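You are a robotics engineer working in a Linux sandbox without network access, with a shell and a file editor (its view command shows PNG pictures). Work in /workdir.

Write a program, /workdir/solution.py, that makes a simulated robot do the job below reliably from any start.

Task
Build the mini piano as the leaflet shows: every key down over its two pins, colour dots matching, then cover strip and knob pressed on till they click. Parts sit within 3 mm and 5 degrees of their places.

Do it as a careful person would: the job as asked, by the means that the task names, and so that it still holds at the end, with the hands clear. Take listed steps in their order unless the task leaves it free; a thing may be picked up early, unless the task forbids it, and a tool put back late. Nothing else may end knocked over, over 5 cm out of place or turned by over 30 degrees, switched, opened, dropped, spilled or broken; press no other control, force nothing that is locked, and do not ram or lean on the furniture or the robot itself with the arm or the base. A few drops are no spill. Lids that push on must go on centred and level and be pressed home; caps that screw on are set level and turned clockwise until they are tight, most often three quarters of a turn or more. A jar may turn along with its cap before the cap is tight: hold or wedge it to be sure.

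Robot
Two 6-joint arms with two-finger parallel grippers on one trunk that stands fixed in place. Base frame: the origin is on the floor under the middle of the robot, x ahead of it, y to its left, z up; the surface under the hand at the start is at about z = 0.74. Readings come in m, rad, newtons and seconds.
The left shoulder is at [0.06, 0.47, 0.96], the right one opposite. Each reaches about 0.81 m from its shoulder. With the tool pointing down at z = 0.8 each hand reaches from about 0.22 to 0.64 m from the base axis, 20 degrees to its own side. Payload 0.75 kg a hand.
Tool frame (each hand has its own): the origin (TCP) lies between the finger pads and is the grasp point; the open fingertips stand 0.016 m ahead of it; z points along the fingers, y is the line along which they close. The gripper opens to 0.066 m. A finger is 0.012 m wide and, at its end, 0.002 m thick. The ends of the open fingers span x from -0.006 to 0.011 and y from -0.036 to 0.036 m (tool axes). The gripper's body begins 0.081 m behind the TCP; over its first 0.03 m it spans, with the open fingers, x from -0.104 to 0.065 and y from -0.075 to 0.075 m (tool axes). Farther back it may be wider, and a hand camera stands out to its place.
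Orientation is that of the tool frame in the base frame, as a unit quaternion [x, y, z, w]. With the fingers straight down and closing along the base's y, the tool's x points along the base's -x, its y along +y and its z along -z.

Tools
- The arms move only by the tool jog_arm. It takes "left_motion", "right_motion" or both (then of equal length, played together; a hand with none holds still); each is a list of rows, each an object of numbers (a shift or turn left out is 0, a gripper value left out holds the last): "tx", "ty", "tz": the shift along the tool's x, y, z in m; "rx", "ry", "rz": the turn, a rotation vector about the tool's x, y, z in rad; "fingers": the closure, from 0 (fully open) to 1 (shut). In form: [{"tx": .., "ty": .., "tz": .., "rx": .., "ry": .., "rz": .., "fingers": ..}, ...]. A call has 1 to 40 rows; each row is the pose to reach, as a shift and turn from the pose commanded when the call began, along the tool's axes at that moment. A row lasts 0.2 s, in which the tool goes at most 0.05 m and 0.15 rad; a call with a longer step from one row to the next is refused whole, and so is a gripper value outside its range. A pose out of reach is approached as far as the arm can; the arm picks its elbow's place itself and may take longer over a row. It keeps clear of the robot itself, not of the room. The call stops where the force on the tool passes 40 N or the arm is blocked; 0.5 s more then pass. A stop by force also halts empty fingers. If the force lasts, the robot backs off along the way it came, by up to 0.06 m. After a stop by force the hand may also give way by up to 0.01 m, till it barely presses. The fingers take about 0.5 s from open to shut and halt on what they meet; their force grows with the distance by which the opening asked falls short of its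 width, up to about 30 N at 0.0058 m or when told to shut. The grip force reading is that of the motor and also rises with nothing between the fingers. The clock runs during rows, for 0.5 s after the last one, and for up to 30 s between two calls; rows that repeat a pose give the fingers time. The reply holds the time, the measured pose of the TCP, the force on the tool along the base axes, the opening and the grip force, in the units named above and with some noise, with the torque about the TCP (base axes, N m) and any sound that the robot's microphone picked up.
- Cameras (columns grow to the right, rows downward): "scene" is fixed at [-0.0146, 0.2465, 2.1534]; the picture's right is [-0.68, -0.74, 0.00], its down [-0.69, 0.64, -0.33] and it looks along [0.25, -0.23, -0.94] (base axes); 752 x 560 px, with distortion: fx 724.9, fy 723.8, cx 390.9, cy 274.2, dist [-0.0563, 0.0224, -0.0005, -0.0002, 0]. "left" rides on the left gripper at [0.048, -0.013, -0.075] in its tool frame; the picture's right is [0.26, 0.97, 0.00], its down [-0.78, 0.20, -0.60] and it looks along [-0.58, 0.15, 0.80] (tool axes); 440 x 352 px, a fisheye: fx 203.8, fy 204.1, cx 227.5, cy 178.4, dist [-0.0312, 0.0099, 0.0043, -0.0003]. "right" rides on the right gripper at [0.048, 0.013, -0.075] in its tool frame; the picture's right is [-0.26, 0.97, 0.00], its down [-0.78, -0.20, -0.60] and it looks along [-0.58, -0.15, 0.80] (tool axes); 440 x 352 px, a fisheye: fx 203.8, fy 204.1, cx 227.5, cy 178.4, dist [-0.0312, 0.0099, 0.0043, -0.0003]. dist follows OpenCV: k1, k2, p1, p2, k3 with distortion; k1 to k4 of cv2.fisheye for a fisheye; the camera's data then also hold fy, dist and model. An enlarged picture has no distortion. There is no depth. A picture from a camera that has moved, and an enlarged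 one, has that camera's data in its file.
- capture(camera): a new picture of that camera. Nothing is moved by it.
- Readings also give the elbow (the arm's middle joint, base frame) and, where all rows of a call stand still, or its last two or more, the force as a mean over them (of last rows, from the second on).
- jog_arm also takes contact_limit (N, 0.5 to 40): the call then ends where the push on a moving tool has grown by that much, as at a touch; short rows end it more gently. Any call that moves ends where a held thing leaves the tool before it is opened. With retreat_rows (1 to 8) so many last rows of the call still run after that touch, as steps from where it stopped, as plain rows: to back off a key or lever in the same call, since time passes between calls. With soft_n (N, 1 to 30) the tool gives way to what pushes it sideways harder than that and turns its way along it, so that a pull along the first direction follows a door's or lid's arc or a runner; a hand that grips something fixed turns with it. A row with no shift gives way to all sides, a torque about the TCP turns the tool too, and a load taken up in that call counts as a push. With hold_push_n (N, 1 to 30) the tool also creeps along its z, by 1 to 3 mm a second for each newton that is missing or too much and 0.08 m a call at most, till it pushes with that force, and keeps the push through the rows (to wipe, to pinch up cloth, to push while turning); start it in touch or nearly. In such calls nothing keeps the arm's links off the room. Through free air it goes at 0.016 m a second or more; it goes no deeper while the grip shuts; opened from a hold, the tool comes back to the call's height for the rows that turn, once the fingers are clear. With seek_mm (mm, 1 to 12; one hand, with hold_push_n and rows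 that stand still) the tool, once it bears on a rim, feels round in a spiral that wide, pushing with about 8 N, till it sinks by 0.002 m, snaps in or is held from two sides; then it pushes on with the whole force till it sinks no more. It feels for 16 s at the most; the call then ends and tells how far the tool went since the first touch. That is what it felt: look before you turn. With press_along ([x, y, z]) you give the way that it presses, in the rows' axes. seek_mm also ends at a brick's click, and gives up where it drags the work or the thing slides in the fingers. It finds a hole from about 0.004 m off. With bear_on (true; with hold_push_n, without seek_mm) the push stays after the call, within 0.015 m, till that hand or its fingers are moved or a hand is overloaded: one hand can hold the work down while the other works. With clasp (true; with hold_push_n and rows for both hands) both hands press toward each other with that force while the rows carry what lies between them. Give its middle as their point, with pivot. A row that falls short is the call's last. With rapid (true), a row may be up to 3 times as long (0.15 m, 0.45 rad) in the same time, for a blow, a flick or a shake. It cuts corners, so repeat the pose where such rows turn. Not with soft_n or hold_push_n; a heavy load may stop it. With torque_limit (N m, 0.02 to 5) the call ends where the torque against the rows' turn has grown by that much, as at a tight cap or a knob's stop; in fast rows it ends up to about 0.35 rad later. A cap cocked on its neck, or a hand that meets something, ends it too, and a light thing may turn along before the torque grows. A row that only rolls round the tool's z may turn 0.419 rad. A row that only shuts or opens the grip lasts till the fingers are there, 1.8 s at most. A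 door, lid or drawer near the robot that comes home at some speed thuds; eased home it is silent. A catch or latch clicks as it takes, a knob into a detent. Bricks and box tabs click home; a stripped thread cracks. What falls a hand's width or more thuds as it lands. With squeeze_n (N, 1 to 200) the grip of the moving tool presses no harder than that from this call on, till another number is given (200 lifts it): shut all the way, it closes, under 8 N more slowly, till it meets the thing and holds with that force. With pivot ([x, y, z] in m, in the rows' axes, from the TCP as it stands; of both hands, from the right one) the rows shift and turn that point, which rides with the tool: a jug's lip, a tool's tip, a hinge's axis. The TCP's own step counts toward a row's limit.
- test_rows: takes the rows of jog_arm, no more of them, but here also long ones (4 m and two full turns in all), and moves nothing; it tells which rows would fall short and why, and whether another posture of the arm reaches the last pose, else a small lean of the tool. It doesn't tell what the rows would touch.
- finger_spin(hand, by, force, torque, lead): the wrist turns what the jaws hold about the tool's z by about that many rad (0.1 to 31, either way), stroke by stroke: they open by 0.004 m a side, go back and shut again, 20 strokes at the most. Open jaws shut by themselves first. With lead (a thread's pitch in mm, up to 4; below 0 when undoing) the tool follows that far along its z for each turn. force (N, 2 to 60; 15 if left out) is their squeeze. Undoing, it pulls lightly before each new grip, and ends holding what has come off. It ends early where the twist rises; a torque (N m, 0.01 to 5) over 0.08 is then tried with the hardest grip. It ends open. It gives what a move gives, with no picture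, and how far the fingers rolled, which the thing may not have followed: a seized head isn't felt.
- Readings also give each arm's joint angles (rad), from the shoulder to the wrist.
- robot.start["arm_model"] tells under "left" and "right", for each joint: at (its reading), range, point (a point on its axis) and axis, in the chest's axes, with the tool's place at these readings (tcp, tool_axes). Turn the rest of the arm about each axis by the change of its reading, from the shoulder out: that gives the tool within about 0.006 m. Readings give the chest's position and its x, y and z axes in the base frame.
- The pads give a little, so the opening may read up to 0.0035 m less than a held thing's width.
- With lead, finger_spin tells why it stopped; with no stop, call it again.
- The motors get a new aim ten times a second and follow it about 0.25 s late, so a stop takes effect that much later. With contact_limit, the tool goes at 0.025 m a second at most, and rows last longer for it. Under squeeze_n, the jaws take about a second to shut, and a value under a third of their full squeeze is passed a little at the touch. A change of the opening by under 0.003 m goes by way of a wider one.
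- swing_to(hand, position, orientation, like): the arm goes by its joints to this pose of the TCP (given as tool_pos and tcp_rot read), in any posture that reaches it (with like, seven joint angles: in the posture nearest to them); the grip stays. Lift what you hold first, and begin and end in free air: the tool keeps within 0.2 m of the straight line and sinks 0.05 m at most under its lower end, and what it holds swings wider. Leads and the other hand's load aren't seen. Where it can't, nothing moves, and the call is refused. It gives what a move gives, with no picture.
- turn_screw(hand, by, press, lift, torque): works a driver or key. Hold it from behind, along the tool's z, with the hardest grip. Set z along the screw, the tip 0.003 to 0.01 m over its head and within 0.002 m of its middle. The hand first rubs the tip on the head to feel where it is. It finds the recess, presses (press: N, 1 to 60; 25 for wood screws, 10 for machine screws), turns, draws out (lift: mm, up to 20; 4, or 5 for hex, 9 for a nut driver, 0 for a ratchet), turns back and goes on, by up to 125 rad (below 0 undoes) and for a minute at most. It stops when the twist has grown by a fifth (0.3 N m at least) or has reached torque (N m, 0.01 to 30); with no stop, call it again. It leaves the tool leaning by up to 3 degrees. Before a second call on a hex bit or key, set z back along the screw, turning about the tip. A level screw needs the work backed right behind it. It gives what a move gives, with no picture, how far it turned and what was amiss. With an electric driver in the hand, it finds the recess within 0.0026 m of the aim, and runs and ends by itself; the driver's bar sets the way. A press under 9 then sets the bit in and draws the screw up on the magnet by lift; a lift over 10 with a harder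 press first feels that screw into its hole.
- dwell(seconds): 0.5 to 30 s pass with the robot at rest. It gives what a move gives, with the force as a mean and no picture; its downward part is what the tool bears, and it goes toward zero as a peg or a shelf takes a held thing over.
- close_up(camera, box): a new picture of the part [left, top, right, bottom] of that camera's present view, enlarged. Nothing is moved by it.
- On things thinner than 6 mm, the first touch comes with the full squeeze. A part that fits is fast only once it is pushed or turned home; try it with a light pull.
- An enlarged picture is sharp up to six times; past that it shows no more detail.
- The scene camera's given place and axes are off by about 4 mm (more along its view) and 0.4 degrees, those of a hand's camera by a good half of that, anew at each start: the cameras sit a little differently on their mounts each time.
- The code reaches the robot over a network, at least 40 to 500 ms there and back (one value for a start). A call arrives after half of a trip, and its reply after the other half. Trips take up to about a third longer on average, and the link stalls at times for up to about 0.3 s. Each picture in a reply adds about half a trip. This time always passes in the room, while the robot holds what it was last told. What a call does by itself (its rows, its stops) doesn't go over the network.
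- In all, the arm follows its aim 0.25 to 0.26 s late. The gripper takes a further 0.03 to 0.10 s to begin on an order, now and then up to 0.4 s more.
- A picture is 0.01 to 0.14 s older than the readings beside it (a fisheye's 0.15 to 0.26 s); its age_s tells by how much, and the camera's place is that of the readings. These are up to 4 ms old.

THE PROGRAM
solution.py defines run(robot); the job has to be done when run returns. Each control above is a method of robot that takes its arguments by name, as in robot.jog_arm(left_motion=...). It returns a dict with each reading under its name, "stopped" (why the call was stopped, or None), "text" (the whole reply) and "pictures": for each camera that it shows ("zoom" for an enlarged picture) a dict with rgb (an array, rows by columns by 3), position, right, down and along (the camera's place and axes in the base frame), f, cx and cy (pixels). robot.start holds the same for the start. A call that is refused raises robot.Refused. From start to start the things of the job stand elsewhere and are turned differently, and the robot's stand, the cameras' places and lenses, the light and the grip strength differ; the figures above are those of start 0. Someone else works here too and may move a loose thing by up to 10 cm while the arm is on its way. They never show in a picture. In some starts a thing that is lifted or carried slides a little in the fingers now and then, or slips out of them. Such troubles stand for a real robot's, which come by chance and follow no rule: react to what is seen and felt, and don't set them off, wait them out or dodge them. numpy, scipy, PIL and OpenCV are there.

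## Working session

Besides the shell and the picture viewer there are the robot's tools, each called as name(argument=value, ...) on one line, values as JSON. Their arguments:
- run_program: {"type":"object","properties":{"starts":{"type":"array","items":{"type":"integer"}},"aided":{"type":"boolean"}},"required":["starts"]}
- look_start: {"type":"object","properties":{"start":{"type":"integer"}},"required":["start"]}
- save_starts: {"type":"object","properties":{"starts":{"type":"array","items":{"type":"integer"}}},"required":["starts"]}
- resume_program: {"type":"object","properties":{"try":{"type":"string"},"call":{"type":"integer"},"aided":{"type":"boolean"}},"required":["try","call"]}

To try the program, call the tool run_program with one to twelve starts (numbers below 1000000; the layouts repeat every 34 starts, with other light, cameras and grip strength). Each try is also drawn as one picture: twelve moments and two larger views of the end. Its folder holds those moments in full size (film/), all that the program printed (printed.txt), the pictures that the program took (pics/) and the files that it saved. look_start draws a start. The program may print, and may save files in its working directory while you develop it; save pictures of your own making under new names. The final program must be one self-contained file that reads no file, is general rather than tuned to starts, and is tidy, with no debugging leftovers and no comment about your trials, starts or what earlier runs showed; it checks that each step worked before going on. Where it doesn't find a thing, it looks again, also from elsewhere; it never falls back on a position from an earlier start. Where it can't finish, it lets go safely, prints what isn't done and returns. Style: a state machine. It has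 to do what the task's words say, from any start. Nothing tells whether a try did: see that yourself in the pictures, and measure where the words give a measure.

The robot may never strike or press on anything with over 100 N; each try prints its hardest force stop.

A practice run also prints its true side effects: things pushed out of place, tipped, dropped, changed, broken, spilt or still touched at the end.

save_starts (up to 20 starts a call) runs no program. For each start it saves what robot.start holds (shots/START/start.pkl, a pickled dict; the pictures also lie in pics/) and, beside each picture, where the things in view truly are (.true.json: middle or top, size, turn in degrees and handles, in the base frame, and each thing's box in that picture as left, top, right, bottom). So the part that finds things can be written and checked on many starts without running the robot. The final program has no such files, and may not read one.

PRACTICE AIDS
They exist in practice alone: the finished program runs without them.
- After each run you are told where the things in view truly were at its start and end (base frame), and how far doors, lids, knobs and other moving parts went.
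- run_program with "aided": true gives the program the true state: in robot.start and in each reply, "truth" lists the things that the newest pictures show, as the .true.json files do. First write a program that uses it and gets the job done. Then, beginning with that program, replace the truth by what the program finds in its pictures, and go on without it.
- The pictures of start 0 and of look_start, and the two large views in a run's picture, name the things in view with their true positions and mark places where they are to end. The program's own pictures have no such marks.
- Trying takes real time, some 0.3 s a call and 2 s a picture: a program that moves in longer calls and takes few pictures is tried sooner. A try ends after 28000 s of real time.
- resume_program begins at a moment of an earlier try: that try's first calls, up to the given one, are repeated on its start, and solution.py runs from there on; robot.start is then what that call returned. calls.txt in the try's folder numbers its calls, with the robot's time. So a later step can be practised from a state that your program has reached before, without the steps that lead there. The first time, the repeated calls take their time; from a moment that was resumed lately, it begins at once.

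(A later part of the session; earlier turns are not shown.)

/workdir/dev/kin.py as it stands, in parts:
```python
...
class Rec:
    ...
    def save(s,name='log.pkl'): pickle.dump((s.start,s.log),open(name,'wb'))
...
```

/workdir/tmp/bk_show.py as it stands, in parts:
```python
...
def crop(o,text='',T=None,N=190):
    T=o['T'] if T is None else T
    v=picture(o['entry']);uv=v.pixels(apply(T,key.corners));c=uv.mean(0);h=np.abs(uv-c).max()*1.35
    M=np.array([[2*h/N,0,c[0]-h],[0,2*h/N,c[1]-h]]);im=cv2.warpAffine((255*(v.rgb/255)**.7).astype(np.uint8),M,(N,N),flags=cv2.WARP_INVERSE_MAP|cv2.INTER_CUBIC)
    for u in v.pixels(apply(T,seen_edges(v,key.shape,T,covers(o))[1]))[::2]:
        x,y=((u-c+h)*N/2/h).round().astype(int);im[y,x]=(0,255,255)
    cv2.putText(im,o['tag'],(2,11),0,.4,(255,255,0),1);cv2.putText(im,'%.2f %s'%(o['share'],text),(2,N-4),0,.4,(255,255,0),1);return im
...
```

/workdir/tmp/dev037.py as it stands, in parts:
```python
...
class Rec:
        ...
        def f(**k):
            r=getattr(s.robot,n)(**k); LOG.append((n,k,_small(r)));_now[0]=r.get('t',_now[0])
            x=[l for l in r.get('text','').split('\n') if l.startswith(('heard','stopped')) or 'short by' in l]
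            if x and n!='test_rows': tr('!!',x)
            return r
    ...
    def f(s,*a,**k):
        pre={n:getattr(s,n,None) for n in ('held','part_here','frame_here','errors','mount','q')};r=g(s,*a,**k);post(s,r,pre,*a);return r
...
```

```bash
cd /workdir && ls runs/039_start282/film runs/039_start282/pics | tail -22; cat src/80_builder.py
```

```text
654_right.json
654_right.png
658_left.json
658_left.png
660_left.json
660_left.png
662_left.json
662_left.png
665_left.json
665_left.png
667_left.json
667_left.png
669_left.json
669_left.png
671_left.json
671_left.png
673_left.json
673_left.png
675_left.json
675_left.png
681_left.json
681_left.png
# ---------------------------------------------------------------- the job

PARKING = {'left': (0.3, 0.48, 1.0), 'right': (0.3, -0.48, 1.0)}
ASIDE = (0.3, -0.2, 1.03)
SQUEEZE, FIRM_SQUEEZE = 20, 30
EMPTY_OPENING = 5 * MM
AT_REST = np.array([0.0015, 0.0015, 0.001, 0.005, 0.005, 0.012])
IN_HAND = np.array([0.0006, 0.0004, 0.0004, 0.004, 0.004, 0.005])
SLIDE = np.array([0.012, 0.001, 0.007, 0, 0.32, 0.04])
SEATED = np.array([0.0006, 0.0006, 0.0008, 0.01, 0.008, 0.006])
ASKEW = np.array([0.004, 0.004, 0.011, 0, 0.16, 0.04])
FALLEN = np.array([0.01, 0.01, 0.006, 0.35, 0.35, 0.08])
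PIN_PLAY, SEAT_PLAY = 2.2 * MM, np.array([3, 3, 6]) * MM
LEAST_SHARE = 0.35
MOST_TURN_IN_HAND = 0.35
FRAME_SLACK = (0.001, 0.001, 0.001, 0.004, 0.004, 0.004)
PART_SLACK = (0.003, 0.003, 0.002, 0.03, 0.03, 0.03)
MOST_TROUBLES, MOST_SURVEYS, MOST_TRIMS = 30, 4, 24


def squared_up(held, grip):
    """How a part will sit once the fingers have shut on it, and by how much it may be turned from that.

    The pads centre it and turn it square, but a slanted grip may also jam as it is.
    """
    axis = grip[:3, 1].round()
    turn_to = lambda tip: np.cross(axis, tip[:3, 1] * np.sign(tip[:3, 1] @ axis))
    tip, slant = inverse(held), turn_to(grip) / 2
    middle = shift(*np.where(axis, grip[:3, 3], tip[:3, 3]))
    return held @ shift(*tip[:3, 3]) @ pose(turn_matrix(turn_to(tip) - slant)) @ inverse(middle), np.abs(slant)


class Builder:
    """The state machine. Each state returns the next one; Trouble leads to `recover`."""

    def __init__(self, robot):
        self.robot, self.bench = robot, Bench()
        self.arms = [Arm(robot, 'right'), Arm(robot, 'left')]
        self.out = self.arms[::-1]
        self.arm = self.plan = self.part = None
        self.taken = self.gripped = self.held = self.part_here = self.frame_here = self.seat = None
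        self.mapped, self.to_inspect = False, []
        self.troubles = self.vain_surveys = self.failed_to_put = self.new_plans = 0

    def run(self):
        state, tries_to_finish = self.survey, 0
        while state is not None and tries_to_finish < 3:
            tries_to_finish += state == self.finish
            try:
                state = state()
            except Exception as trouble:
                print('Trouble in %s: %s' % (state.__name__, trouble))
                self.troubles += 1
                state = self.finish if tries_to_finish or self.troubles >= MOST_TROUBLES else self.recover
        undone = [part.name for part in self.bench.missing()]
        print('Not fitted: %s.' % ', '.join(undone) if undone else 'The piano is built.')

    # ---- helpers

    def park(self, but=None):
        for arm in [arm for arm in self.out if arm is not but]:
            travel(self.bench, arm, hand_down(PARKING[arm.side], np.pi), exact=False, opening=FULL_OPENING)
            self.out.remove(arm)

    def go(self, arm, T, **how):
        """Takes one hand out over the table, with the other parked."""
        self.park(but=arm)
        self.arm, self.out = arm, [arm]
        if self.held is None:
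            travel(self.bench, arm, T, opening=FULL_OPENING, **how)
        else:
            travel(self.bench, arm, T, self.part, self.held, **how)

    def scene_survey(self):
        view = View(self.robot.capture(camera='scene')['pictures']['scene'])
        enlarge = lambda box: View(self.robot.close_up(camera='scene', box=box)['pictures']['zoom'])
        covers = [planes @ view.T for arm in self.arms for planes in arm.link_solids()]
        return Survey(self.bench, view, view.T, covers, enlarge)

    def hand_survey(self, arm, view=None):
        return Survey(self.bench, view or arm.look(), arm.camera(), arm.finger_solids())

    def looks(self):
        """Surveys of the table from one place after another."""
        bench, right = self.bench, self.arms[0]
        self.park()
        yield self.scene_survey()
        self.go(right, hand_down(ASIDE, np.pi), exact=False)
        yield self.scene_survey()
        if bench.frame is None:
            yield self.hand_survey(right)
            return
        points = bench.frame[:3, 3] + grid([-0.15, 0.07], [-0.4, -0.2, 0, 0.2, 0.4], [0])
        points += 0.05 * np.sin(np.array([2, 4, 0]) * self.vain_surveys)
        points[:, 0] = np.maximum(points[:, 0], BASE_PLATE_X + 0.09)
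        seen = cv2.blur(bench.seen.astype(np.float32), (80, 80))[cells(*points.T[:2])]
        for point in points[np.lexsort((points[:, 1], (seen + 0.25).round()))]:
            arm = self.arms[int(point[1] > bench.frame[1, 3] + 0.1)]
            self.calibrate(arm)
            T, cost = viewpoints(bench, arm, point, 0.28)
            if np.isfinite(cost.min()):
                self.go(arm, T[np.argmin(cost + np.abs(wrap(yaw_of(T) - yaw_of(arm.tip()))) / 4)])
                yield self.hand_survey(arm)

    def calibrate(self, arm):
        """Finds the arm's fingertips and errors from four unlike views of the frame.

        The rails and the rows of pins also fit when shifted along, so a second search runs that way.
        """
        if arm.calibrated:
            return
        bench, views, fits = self.bench, [], []
        T, cost = viewpoints(bench, arm, apply(bench.frame, FRAME_MIDDLE), 0.21)
        postures = np.nan_to_num(arm.solve(T))
        cost += np.abs(postures[:, 5]) / 4
        for _ in range(7):
            best = cost.argmin()
            self.go(arm, T[best])
            views.append(arm.look())
            guess, spread, covers = inverse(arm.camera()) @ bench.frame, [0.02] * 3 + [0.1] * 3, arm.finger_solids()
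            fit = search(views[-1], bench.piano(), guess, (0, 0, 0, 0.17, 0.17, 0.14), spread, covers,
                         inverse(guess)[:3, 3], (8, 5, 3, 2, 2))
            fit = search(views[-1], bench.piano(), fit.T, (0, 0.04, 0.004, 0.03, 0, 0), spread, covers)
            if fit.share > 0.55:
                fits.append((arm.q, fit))
            if len(views) >= 4 and arm.find_fingertips(views) and len(fits) >= 4:
                break
            cost += 2.5 * np.exp(-(((postures - postures[best])[:, 3:] / (0.6, 0.8, 1.3)) ** 2).sum(1))
        if len(fits) < 2:
            bench.frame = None
            raise Trouble('the %s hand does not see the frame' % arm.side)
        for q, fit in fits:
            arm.calibrate(q, fit, bench.frame, FRAME_SLACK)
        arm.calibrated = True

    def sight(self, view, where, span):
        """Fits the part at rest, within `span` of a pose."""
        arm, to_camera = self.arm, inverse(self.arm.camera())
        covers = arm.finger_solids() + self.bench.empty_frame.solids_at(to_camera @ self.bench.frame)
        ranges = span * swapped((1, 1, 0.4, 0, 0, 7 * (len(self.part.turns_at(where)) <= 2)), 2, where[2, :3])
        spread = swapped(AT_REST, 2, where[2, :3]) + ranges / 2
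        return search(view, self.part.shape, to_camera @ where, ranges, spread, covers)

    def identify(self, view, where, span):
        """Like `sight`, but a part that has fallen may turn out to lie there another way round."""
        part, fit = self.part, self.sight(view, where, span)
        on_end = part.top_at(where) - apply(where, part.middle)[2] > 0.03
        if not part.fallen or on_end:
            return fit
        spot = upright(*apply(where, part.middle)[:2], yaw_of(where))
        others = [self.sight(view, T, span) for T in spot @ np.concatenate(part.lies())]
        best = max([fit] + [other for other in others if other.merit > 0.75 * fit.merit], key=Fit.sure_share)
        return best if best.sure_share() > max(0.6, fit.sure_share() + 0.07) else fit

    def follow_part(self):
        """Measures where the part lies under the hand. Of a toppled one, little may show."""
        fit = self.sight(self.arm.look(), self.part_here, 0)
        if fit.share > 0.4:
            self.part_here = self.arm.camera() @ fit.T
        elif fit.share < 0.2 or self.part_here[2, 2] > 0.7:
            raise Trouble('the %s is not under the hand' % self.part.name)

    def follow_load(self, view, play=np.zeros(6)):
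        """Measures how the part sits in the fingers: as when it was gripped, unless it has plainly slid."""
        arm, shape = self.arm, self.part.shape
        if arm.opening < EMPTY_OPENING:
            raise Trouble('the %s is not in the fingers' % self.part.name)
        guess, covers, tip = inverse(arm.mount) @ self.gripped, arm.finger_solids(), inverse(self.gripped)[:3, 3]
        fit = search(view, shape, guess, play, IN_HAND + play / 2, covers, tip)
        slide = swapped(SLIDE, 1, self.gripped[1, :3]) + play
        slid = search(view, shape, guess, slide, IN_HAND + slide / 2.5, covers, tip)
        if slid.share > 0.55 and refutes(view, shape, slid, fit, covers):
            print('The %s has slid in the fingers.' % self.part.name)
            fit, self.gripped = slid, arm.mount @ slid.T
        self.held = arm.mount @ fit.T if fit.share > LEAST_SHARE else self.gripped
        return fit

    def follow_frame(self, view, covers, span=0.0):
        arm = self.arm
        fit = search(view, self.bench.piano(), inverse(arm.camera()) @ self.frame_here,
                     (span, span, span / 3, 0, 0, 4 * span), [0.002 + span / 4] * 3 + [0.01 + span] * 3,
                     arm.finger_solids() + covers)
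        if fit.share > 0.45:
            self.frame_here = arm.camera() @ fit.T
        return fit

    def hole_errors(self, seat, span=0.0):
        """Where the held part's holes stand from their places, along the frame's axes."""
        view = self.arm.look()
        load = self.follow_load(view)
        if load.share <= LEAST_SHARE:
            raise Trouble('the %s is not to be seen in the fingers' % self.part.name)
        covers = self.part.shape.solids_at(load.T)
        if all(self.follow_frame(view, covers, wide).share <= 0.45 for wide in (span, span + 0.012)):
            return None
        return apply(inverse(self.frame_here) @ self.arm.tip() @ self.held - seat, self.part.holes)

    def fitted_pose(self, span):
        """The pose in the frame of the part just fitted: on its seat, unless it plainly stands askew."""
        shape, view = self.part.shape, self.arm.look()
        frame = self.follow_frame(view, shape.solids_at(inverse(self.arm.camera()) @ self.frame_here @ self.seat), span)
        covers = self.arm.finger_solids() + self.bench.piano().solids_at(frame.T)
        fit = search(view, shape, frame.T @ self.seat, np.zeros(6), SEATED, covers)
        askew = search(view, shape, frame.T @ self.seat @ shift(z=0.009), ASKEW, SEATED + ASKEW / 1.5, covers)
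        fit = askew if refutes(view, shape, askew, fit, covers) else fit
        return inverse(frame.T) @ fit.T if min(fit.share, frame.share) > 0.4 else None

    def let_go(self):
        arm = self.arm
        arm.set_fingers(min(FULL_OPENING, arm.opening + 6 * MM))
        self.held, self.failed_to_put = None, 0
        arm.move_joints(arm.raised(arm.q, 0.035), pace=0.008, exact=False, free=False)
        arm.move_joints(arm.raised(arm.q, 0.025), opening=FULL_OPENING)

    # ---- states

    def survey(self):
        """Looks until the frame and all loose parts are found."""
        bench = self.bench
        self.to_inspect = [part for part in bench.unfound() if part.fallen]
        for look in self.looks():
            if bench.frame is not None or look.find_frame():
                if not self.mapped:
                    look.map_surroundings()
                    self.mapped = True
                look.find_parts()
                if not bench.unfound():
                    return self.choose
        bench.false_spots.clear()
        return self.choose

    def inspect(self):
        """Takes a close look at a fallen part: it may lie askew on other things, or have dropped into its seat."""
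        bench, part = self.bench, self.to_inspect.pop()
        middle = apply(part.pose, part.middle)
        arm, T, cost = min(((arm, *viewpoints(bench, arm, middle, 0.17)) for arm in self.arms),
                           key=lambda item: item[2].min())
        if np.isinf(cost.min()):
            return self.choose
        self.calibrate(arm)
        self.go(arm, T[cost.argmin()])
        self.part, self.frame_here, lying = part, bench.frame, part.settled(part.pose)
        view, covers = arm.look(), arm.finger_solids()
        if np.linalg.norm(middle - apply(bench.frame, FRAME_MIDDLE)) < 0.16:
            covers += bench.empty_frame.solids_at(self.follow_frame(view, [], 0.012).T)
        to_camera = inverse(arm.camera()) @ self.frame_here @ inverse(bench.frame)
        ray = unit(self.robot.start['pictures']['scene']['position'] - middle)
        ranges, rise = swapped(FALLEN, 2, part.pose[2, :3]), middle[2] - apply(lying, part.middle)[2]
        askew = best_of(search(view, part.shape, to_camera @ shift(*ray * (height - rise)) @ part.pose, ranges,
                               ranges / 1.5, covers) for height in np.arange(0.006, 0.05, 0.012))
        flat = self.identify(view, lying, 0.016)
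        if askew.share > 0.5 and refutes(view, part.shape, askew, flat, covers):
            part.pose = inverse(to_camera) @ askew.T
            off = apply(inverse(bench.frame) @ part.pose - part.seat, part.holes)
            part.placed = not part.clicks and np.all(np.abs(off) < SEAT_PLAY)
        elif flat.share > 0.55:
            part.pose = part.settled(arm.camera() @ flat.T)
        elif flat.share > LEAST_SHARE and rise < 5 * MM:
            part.pose = lying
        else:
            part.pose = None
            bench.false_spots.append(middle)
            return self.survey
        return self.choose

    def choose(self):
        """Picks the next part, the arm and the grip. A part that has fallen on the piano comes first."""
        bench = self.bench
        if not bench.missing():
            return self.finish
        self.to_inspect = [part for part in self.to_inspect if part.pose is not None]
        if self.to_inspect and bench.frame is not None:
            return self.inspect
        parts = [part for part in bench.due() if part.pose is not None and part.handlings < MOST_HANDLINGS]
        parts.sort(key=lambda part: part is not self.part)
        self.plan = None
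        if parts and bench.frame is not None:
            self.plan = (next_plan(bench, self.arms, lying_on(bench.frame_corners(), parts))
                         or next_plan(bench, self.arms, parts) or cheapest(clearing_plans(bench, self.arms, parts)))
        if self.plan is None:
            for part in bench.due():
                part.lose()
            self.vain_surveys += 1
            return self.survey if self.vain_surveys < MOST_SURVEYS else self.finish
        if not self.plan.arm.calibrated:
            self.calibrate(self.plan.arm)
            return self.choose
        self.part = self.plan.part
        self.part.pose = self.plan.source
        self.part.handlings += 1
        print('%s: %s arm, %s' % (self.part.name, self.plan.arm.side, self.plan.way))
        return self.approach

    def approach(self):
        """Hovers over the part and makes sure that it is there.

        Where it is not, the plan is made anew; each time in a row takes more, as the two arms may disagree.
        """
        arm, part, bench = self.plan.arm, self.part, self.bench
        self.go(arm, shift(z=HOVER) @ part.pose @ self.plan.grip)
        view = arm.look()
        fit = self.identify(view, part.pose, 0.016)
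        if fit.share < 0.55:
            spot = apply(part.pose, part.middle)
            part.lose(by_mishap=False)
            part.distrust(self.plan.grip)
            self.hand_survey(arm, view).find_parts()
            if part.pose is not None:
                return self.choose
            bench.false_spots.append(spot)
            return self.survey
        seen = arm.camera() @ fit.T
        same_way_up = seen[2, :3] @ part.pose[2, :3] > 0.7
        seen = level(seen, shift(*-part.pose[:2, 3], -TABLE_Z) @ part.pose) if same_way_up else part.settled(seen)
        off = twist_between(part.pose @ shift(*part.middle), seen @ shift(*part.middle))
        amiss = max(np.linalg.norm(off[:3]) / 0.012, np.linalg.norm(off[3:]) / 0.1)
        if amiss > 1 + self.new_plans / 2:
            part.pose, self.new_plans = seen, self.new_plans + 1
            return self.choose
        if amiss < 1:
            arm.calibrate(arm.q, fit, part.pose, PART_SLACK)
        self.part_here, self.new_plans = arm.camera() @ fit.T, 0
        return self.drag if self.plan.way == 'drag' else self.grasp

    def grasp(self):
        """Comes down on the part, grips it and lifts it."""
        arm, part, plan = self.arm, self.part, self.plan
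        T = self.part_here @ plan.grip
        arm.move(shift(z=part.top_at(self.part_here) - T[2, 3] + 0.012) @ T, opening=plan.opening)
        self.follow_part()
        for tries in range(6):
            arm.move(self.part_here @ plan.grip, pace=0.006, free=False, insist=True)
            self.follow_part()
            off = (arm.tip() - self.part_here @ plan.grip)[:3, 3]
            if np.hypot(*off[:2]) < (2.8 + 0.2 * tries) * MM and abs(off[2]) < (1.3 + 0.2 * tries) * MM:
                break
        if not -3 * MM < off[2] < 3.5 * MM:
            raise Trouble('the fingers do not get down round the %s' % part.name)
        held = inverse(arm.tip()) @ self.part_here
        arm.set_fingers(0, squeeze_n=FIRM_SQUEEZE if part.clicks else SQUEEZE)
        if arm.opening < EMPTY_OPENING:
            raise Trouble('the fingers missed the %s' % part.name)
        self.held, slant = squared_up(held, plan.grip)
        self.gripped = self.held
        outward = BASE_PLATE_X + 0.015 - apply(self.part_here, part.corners)[:, 0].min()
        if outward > 0:
            arm.move(shift(z=6 * MM) @ arm.tip(), pace=0.006, exact=False, free=False)
            arm.move(shift(x=outward) @ arm.tip(), pace=0.008, free=False)
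        self.taken = arm.q
        arm.move_joints(arm.raised(arm.q, HOVER), pace=0.012)
        self.bench.bare = self.bench.bare_without(part)
        self.follow_load(arm.look(), np.r_[np.array([1, 1.5, 1]) * MM + 0.006 * slant.sum(), slant])
        self.gripped = self.held
        return self.line_up if plan.way == 'seat' else self.set_down

    def drag(self):
        """Slides the part along the table under the fingertips."""
        arm, part, plan = self.arm, self.part, self.plan
        start = self.part_here @ plan.grip
        arm.move(shift(z=0.012) @ start)
        self.follow_part()
        start, end = self.part_here @ plan.grip, plan.goal @ inverse(part.pose) @ self.part_here @ plan.grip
        arm.move(shift(z=-5 * MM) @ start, pace=0.004, free=False)
        steps = int(np.linalg.norm(end[:3, 3] - start[:3, 3]) / 0.04) + 1
        for step in range(1, steps + 1):
            arm.move(shift(z=-5 * MM) @ nudge(start, twist_between(start, end) * step / steps), pace=0.005, free=False)
        arm.move_joints(arm.raised(arm.q, HOVER), pace=0.012)
        part.pose = plan.goal
        return self.check_spot

    def can_reach(self, goal):
        T = goal @ inverse(self.held)
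        return np.all(self.arm.allows(self.arm.solve(np.array([T, shift(z=HOVER) @ T])), 0.3))

    def set_down(self):
        """Puts the held part on a free spot of the table."""
        arm, part, bench = self.arm, self.part, self.bench
        grips = np.array([(inverse(self.held), arm.opening + 8 * MM, 0)], GRIP)
        goal = self.plan.goal
        planned = self.plan.way == 'relay' and not self.failed_to_put
        if not planned or np.isinf(grip_costs(arm, part, goal, grips, bench.heights(part))[0][0]):
            plan = cheapest(Relay(bench, self.arms, part).plans(arm, grips, arm.tip()[None], 0))
            if plan is None:
                return self.put_back
            goal = plan.goal
        self.go(arm, shift(z=HOVER) @ goal @ inverse(self.held))
        self.follow_load(arm.look())
        arm.move(shift(z=0.012) @ goal @ inverse(self.held), pace=0.015)
        arm.move(shift(z=-2 * MM) @ goal @ inverse(self.held), pace=0.005, free=False)
        part.pose = part.settled(arm.tip() @ self.held)
        self.let_go()
        return self.check_spot

    def put_back(self):
        """Returns the held part to where it was taken. If it has turned in the fingers, it touches down sooner."""
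        arm, part = self.arm, self.part
        lowest = apply(arm.tip(self.taken) @ self.held, part.corners)[:, 2].min()
        down = arm.raised(self.taken, max(0, TABLE_Z - 4 * MM - lowest))
        self.go(arm, arm.tip(arm.raised(down, HOVER)))
        try:
            arm.move_joints(down, pace=0.006, free=False)
        finally:
            part.pose = part.settled(arm.tip() @ self.held)
            self.let_go()
        return self.check_spot

    def check_spot(self):
        """Notes where a part has come to lie."""
        fit = self.identify(self.arm.look(), self.part.pose, 0.012)
        if fit.share < 0.55:
            self.part.lose()
            return self.survey
        self.part.pose = self.part.settled(self.arm.camera() @ fit.T)
        return self.choose

    def line_up(self):
        """Brings the held part over its seat, and finds the frame there."""
        arm, part, bench = self.arm, self.part, self.bench
        seats = [turn for turn in part.seat @ part.turns if self.can_reach(bench.frame @ turn)]
        if not seats:
            return self.set_down
        self.seat = min(seats, key=lambda seat: abs(wrap(yaw_of(bench.frame @ seat) - yaw_of(self.plan.goal))))
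        self.frame_here = bench.frame
        self.go(arm, shift(z=HOVER) @ bench.frame @ self.seat @ inverse(self.held))
        if self.hole_errors(self.seat, 0.008) is None:
            return self.find_frame_again
        off = twist_between(bench.frame @ shift(*FRAME_MIDDLE), self.frame_here @ shift(*FRAME_MIDDLE))
        if np.hypot(*off[:2]) > 8 * MM or abs(off[5]) > 0.04:
            bench.frame = level(self.frame_here)
        return self.lower

    def find_frame_again(self):
        """Draws the load back and looks for the frame from above."""
        arm = self.arm
        self.troubles += 1
        arm.move_joints(arm.raised(arm.q, 0.04), exact=False)
        for aside in (0.3, 0.3):
            arm.move_joints(arm.q + (aside * np.sign(arm.shoulder[1, 3]), 0, 0, 0, 0, 0), exact=False)
            if self.scene_survey().find_frame():
                return self.line_up if self.troubles < MOST_TROUBLES else self.set_down
        return self.set_down

    def lower(self):
        """Lowers the part over its pins, lining it up at each stage; where it catches, it goes back a stage.

        A white key's head is aimed a little away from the neighbour that it may land on.
        A part that keeps turning in the fingers is not pushed on.
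        """
        arm, part, crowded, at_first = self.arm, self.part, self.bench.crowded_side(self.part), self.held
        stage, tries, aim, arm.clicked = 0, 0, -0.5 * MM * crowded, False
        for _ in range(MOST_TRIMS):
            gripped, seat = self.gripped, self.seat @ pose(about(2, -aim / part.length))
            fingertips = apply(inverse(self.held), rectangle(-0.005, 0.005, -part.width / 2, part.width / 2, 0))
            lowest = max(part.stages[-1], part.guard + 1 * MM - fingertips[:, 2].min())
            height = max(part.stages[stage], lowest)
            arm.trim(self.frame_here @ shift(z=height) @ seat @ inverse(self.held), apply(self.held, part.holes),
                     pace=0.005 if stage else 0.012, free=stage == 0, insist=True)
            if arm.clicked and part.clicks:
                return self.press
            errors = self.hole_errors(seat)
            if errors is None:
                raise Trouble('the frame is not to be seen under the %s' % part.name)
            aside, down = np.abs(errors[:, :2]).max(), stage == 0 or errors[:, 2].max() < height + 3 * MM
            lined_up = down and aside < (0.75 + 0.15 * tries) * MM
            on_pins = aside < PIN_PLAY and np.all(errors[:, 2] < part.engaged)
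            if stage and (on_pins or lined_up and height < lowest + 2 * MM):
                return self.press if part.clicks else self.release
            if np.linalg.norm(twist_between(at_first, self.held)[3:]) > MOST_TURN_IN_HAND:
                break
            if lined_up:
                stage, tries = stage + 1, 0
            elif stage and (aside > PIN_PLAY or tries > 2 * down or self.gripped is not gripped):
                if isinstance(part, WhiteKey) and not down and errors[1, 2] < KEY_HEIGHT + 2 * MM:
                    aim = np.clip(aim - 0.5 * MM * (crowded or np.sign(errors[1, 1])), -1.2 * MM, 1.2 * MM)
                stage, tries = stage - 1, 0
            else:
                tries += 1
        raise Trouble('the %s does not go over its pins' % part.name)

    def press(self):
        """Presses the part on, a little more each time, till it clicks."""
        arm, part = self.arm, self.part
        T = self.frame_here @ self.seat @ inverse(self.held)
        for depth in (1, 3, 5, 7, 9, 12):
            if not arm.clicked:
                arm.move(shift(z=-depth * MM) @ T, pace=0.004, free=False)
        if not arm.clicked:
            raise Trouble('the %s does not click' % part.name)
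        arm.move(T, pace=0.004, free=False)
        return self.release

    def release(self):
        self.let_go()
        return self.check_seat

    def check_seat(self):
        """Sees whether the part is down on its seat; in doubt, also from the side."""
        arm, part = self.arm, self.part
        part.pose = None
        for aside in (0, 0.16, -0.32):
            if aside:
                arm.move_joints(arm.q + (aside * np.sign(arm.shoulder[1, 3]), 0, 0, 0, 0, 0))
            fitted = self.fitted_pose(0.008 if aside else 0.004)
            if fitted is not None and np.all(np.abs(apply(fitted - self.seat, part.holes)) < SEAT_PLAY):
                part.placed, self.vain_surveys = True, 0
                return self.choose
            if fitted is not None:
                part.pose, self.part_here = self.bench.frame @ fitted, self.frame_here @ fitted
        print('The %s is not down on its seat.' % part.name)
        part.handlings += 1
        if part.pose is None or part.handlings > MOST_HANDLINGS:
            part.lose()
            return self.survey
        return self.grasp

    def recover(self):
        """Rises clear, then puts down what is still held, or takes stock anew."""
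        arm = self.arm
        if arm is None or arm not in self.out:
            return self.survey
        if self.plan is not None:
            self.plan.part.distrust(self.plan.grip)
        if self.held is not None:
            rise = np.clip(TABLE_Z + 0.12 - arm.tip()[2, 3], 0.01, 0.06)
            arm.move_joints(arm.raised(arm.q, rise), pace=0.01, free=False)
            if arm.opening > EMPTY_OPENING:
                self.failed_to_put += 1
                return self.put_back if self.failed_to_put > 2 else self.set_down
        self.let_go()
        if self.part is not None:
            self.part.lose()
        return self.survey

    def finish(self):
        """Lets go of anything still held, on the table, and takes the hands clear."""
        if self.held is not None:
            self.put_back()
        self.park()


def run(robot):
    Builder(robot).run()
```

```bash
cd /workdir && ls runs/039_start282/film; python3 - <<'E'
from PIL import Image, ImageDraw
import glob, numpy as np, cv2
tiles=[]
for s in range(278,288):
    fs=sorted(glob.glob(f'runs/039_start{s}/film/*'))
    fs=[f for f in fs if f.endswith(('.png','.jpg'))]
    im=Image.open(fs[11]).convert('RGB')
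    a=np.array(im).astype(int)
    m=((a[...,0]>a[...,1]*1.9)&(a[...,0]>a[...,2]*1.9)&(a[...,0]>80)).astype(np.uint8)
    m=cv2.dilate(m,np.ones((5,5)))
    n,l,st,c=cv2.connectedComponentsWithStats(m)
    k=1+st[1:,4].argmax(); x,y,w,h=st[k,:4]; cx,cy=x+w/2,y+h/2
    t=im.crop((cx-110,cy-110,cx+110,cy+110)).resize((380,380),Image.LANCZOS)
    ImageDraw.Draw(t).text((4,4),str(s),fill='yellow'); tiles.append(t)
W=Image.new('RGB',(1900,760))
for i,t in enumerate(tiles): W.paste(t,((i%5)*380,(i//5)*380))
W.save('tmp/ends039.png')
E
```

```text
00_0s.png
01_26s.png
02_74s.png
03_127s.png
04_195s.png
05_291s.png
06_407s.png
07_566s.png
08_711s.png
09_879s.png
10_1026s.png
11_1196s.png
```

View /workdir/tmp/ends039.png

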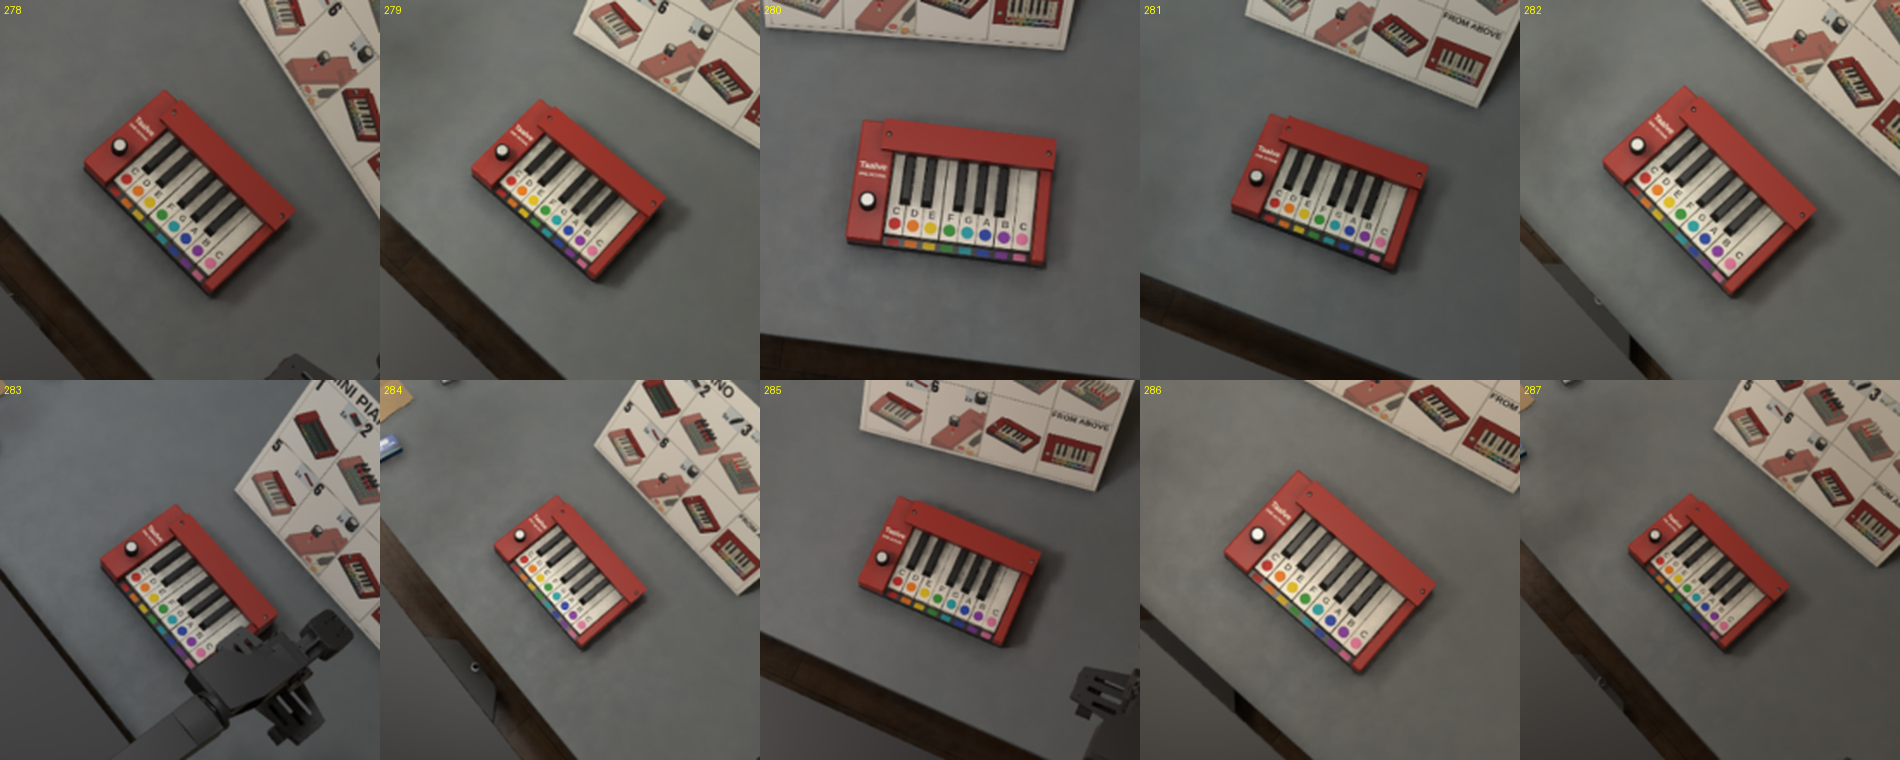

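```bash
cd /workdir && cmp solution.py runs/039_start287/solution.py && echo identical; grep -n "^import\|^from" solution.py; grep -n -i "truth\|aided\|open(\|imread\|np.load\|imwrite" solution.py; grep -h "^Trouble" runs/039_start*/printed.txt | cut -c1-120 | sort | uniq -c; grep -l "slid" runs/039_start*/printed.txt | wc -l; grep -l "The piano is built" runs/039_start*/printed.txt | wc -l
```

```text
identical
6:from copy import copy
7:from itertools import islice
9:import cv2
10:import numpy as np
11:from scipy.spatial import ConvexHull
12:from scipy.spatial.transform import Rotation
      1 Trouble in grasp: the fingers do not get down round the blue key
      1 Trouble in grasp: the green key is not under the hand
      2 Trouble in grasp: the right arm was stopped: out of reach
      2 Trouble in grasp: the right arm was stopped: stopped in row 10 (right hand): the held thing left the tool; the commanded
      1 Trouble in lower: a pose is out of the left arm's reach
      1 Trouble in press: the knob does not click
      1 Trouble in set_down: the right arm was stopped: stopped in row 7 (right hand): the held thing left the tool; the command
10
10
```

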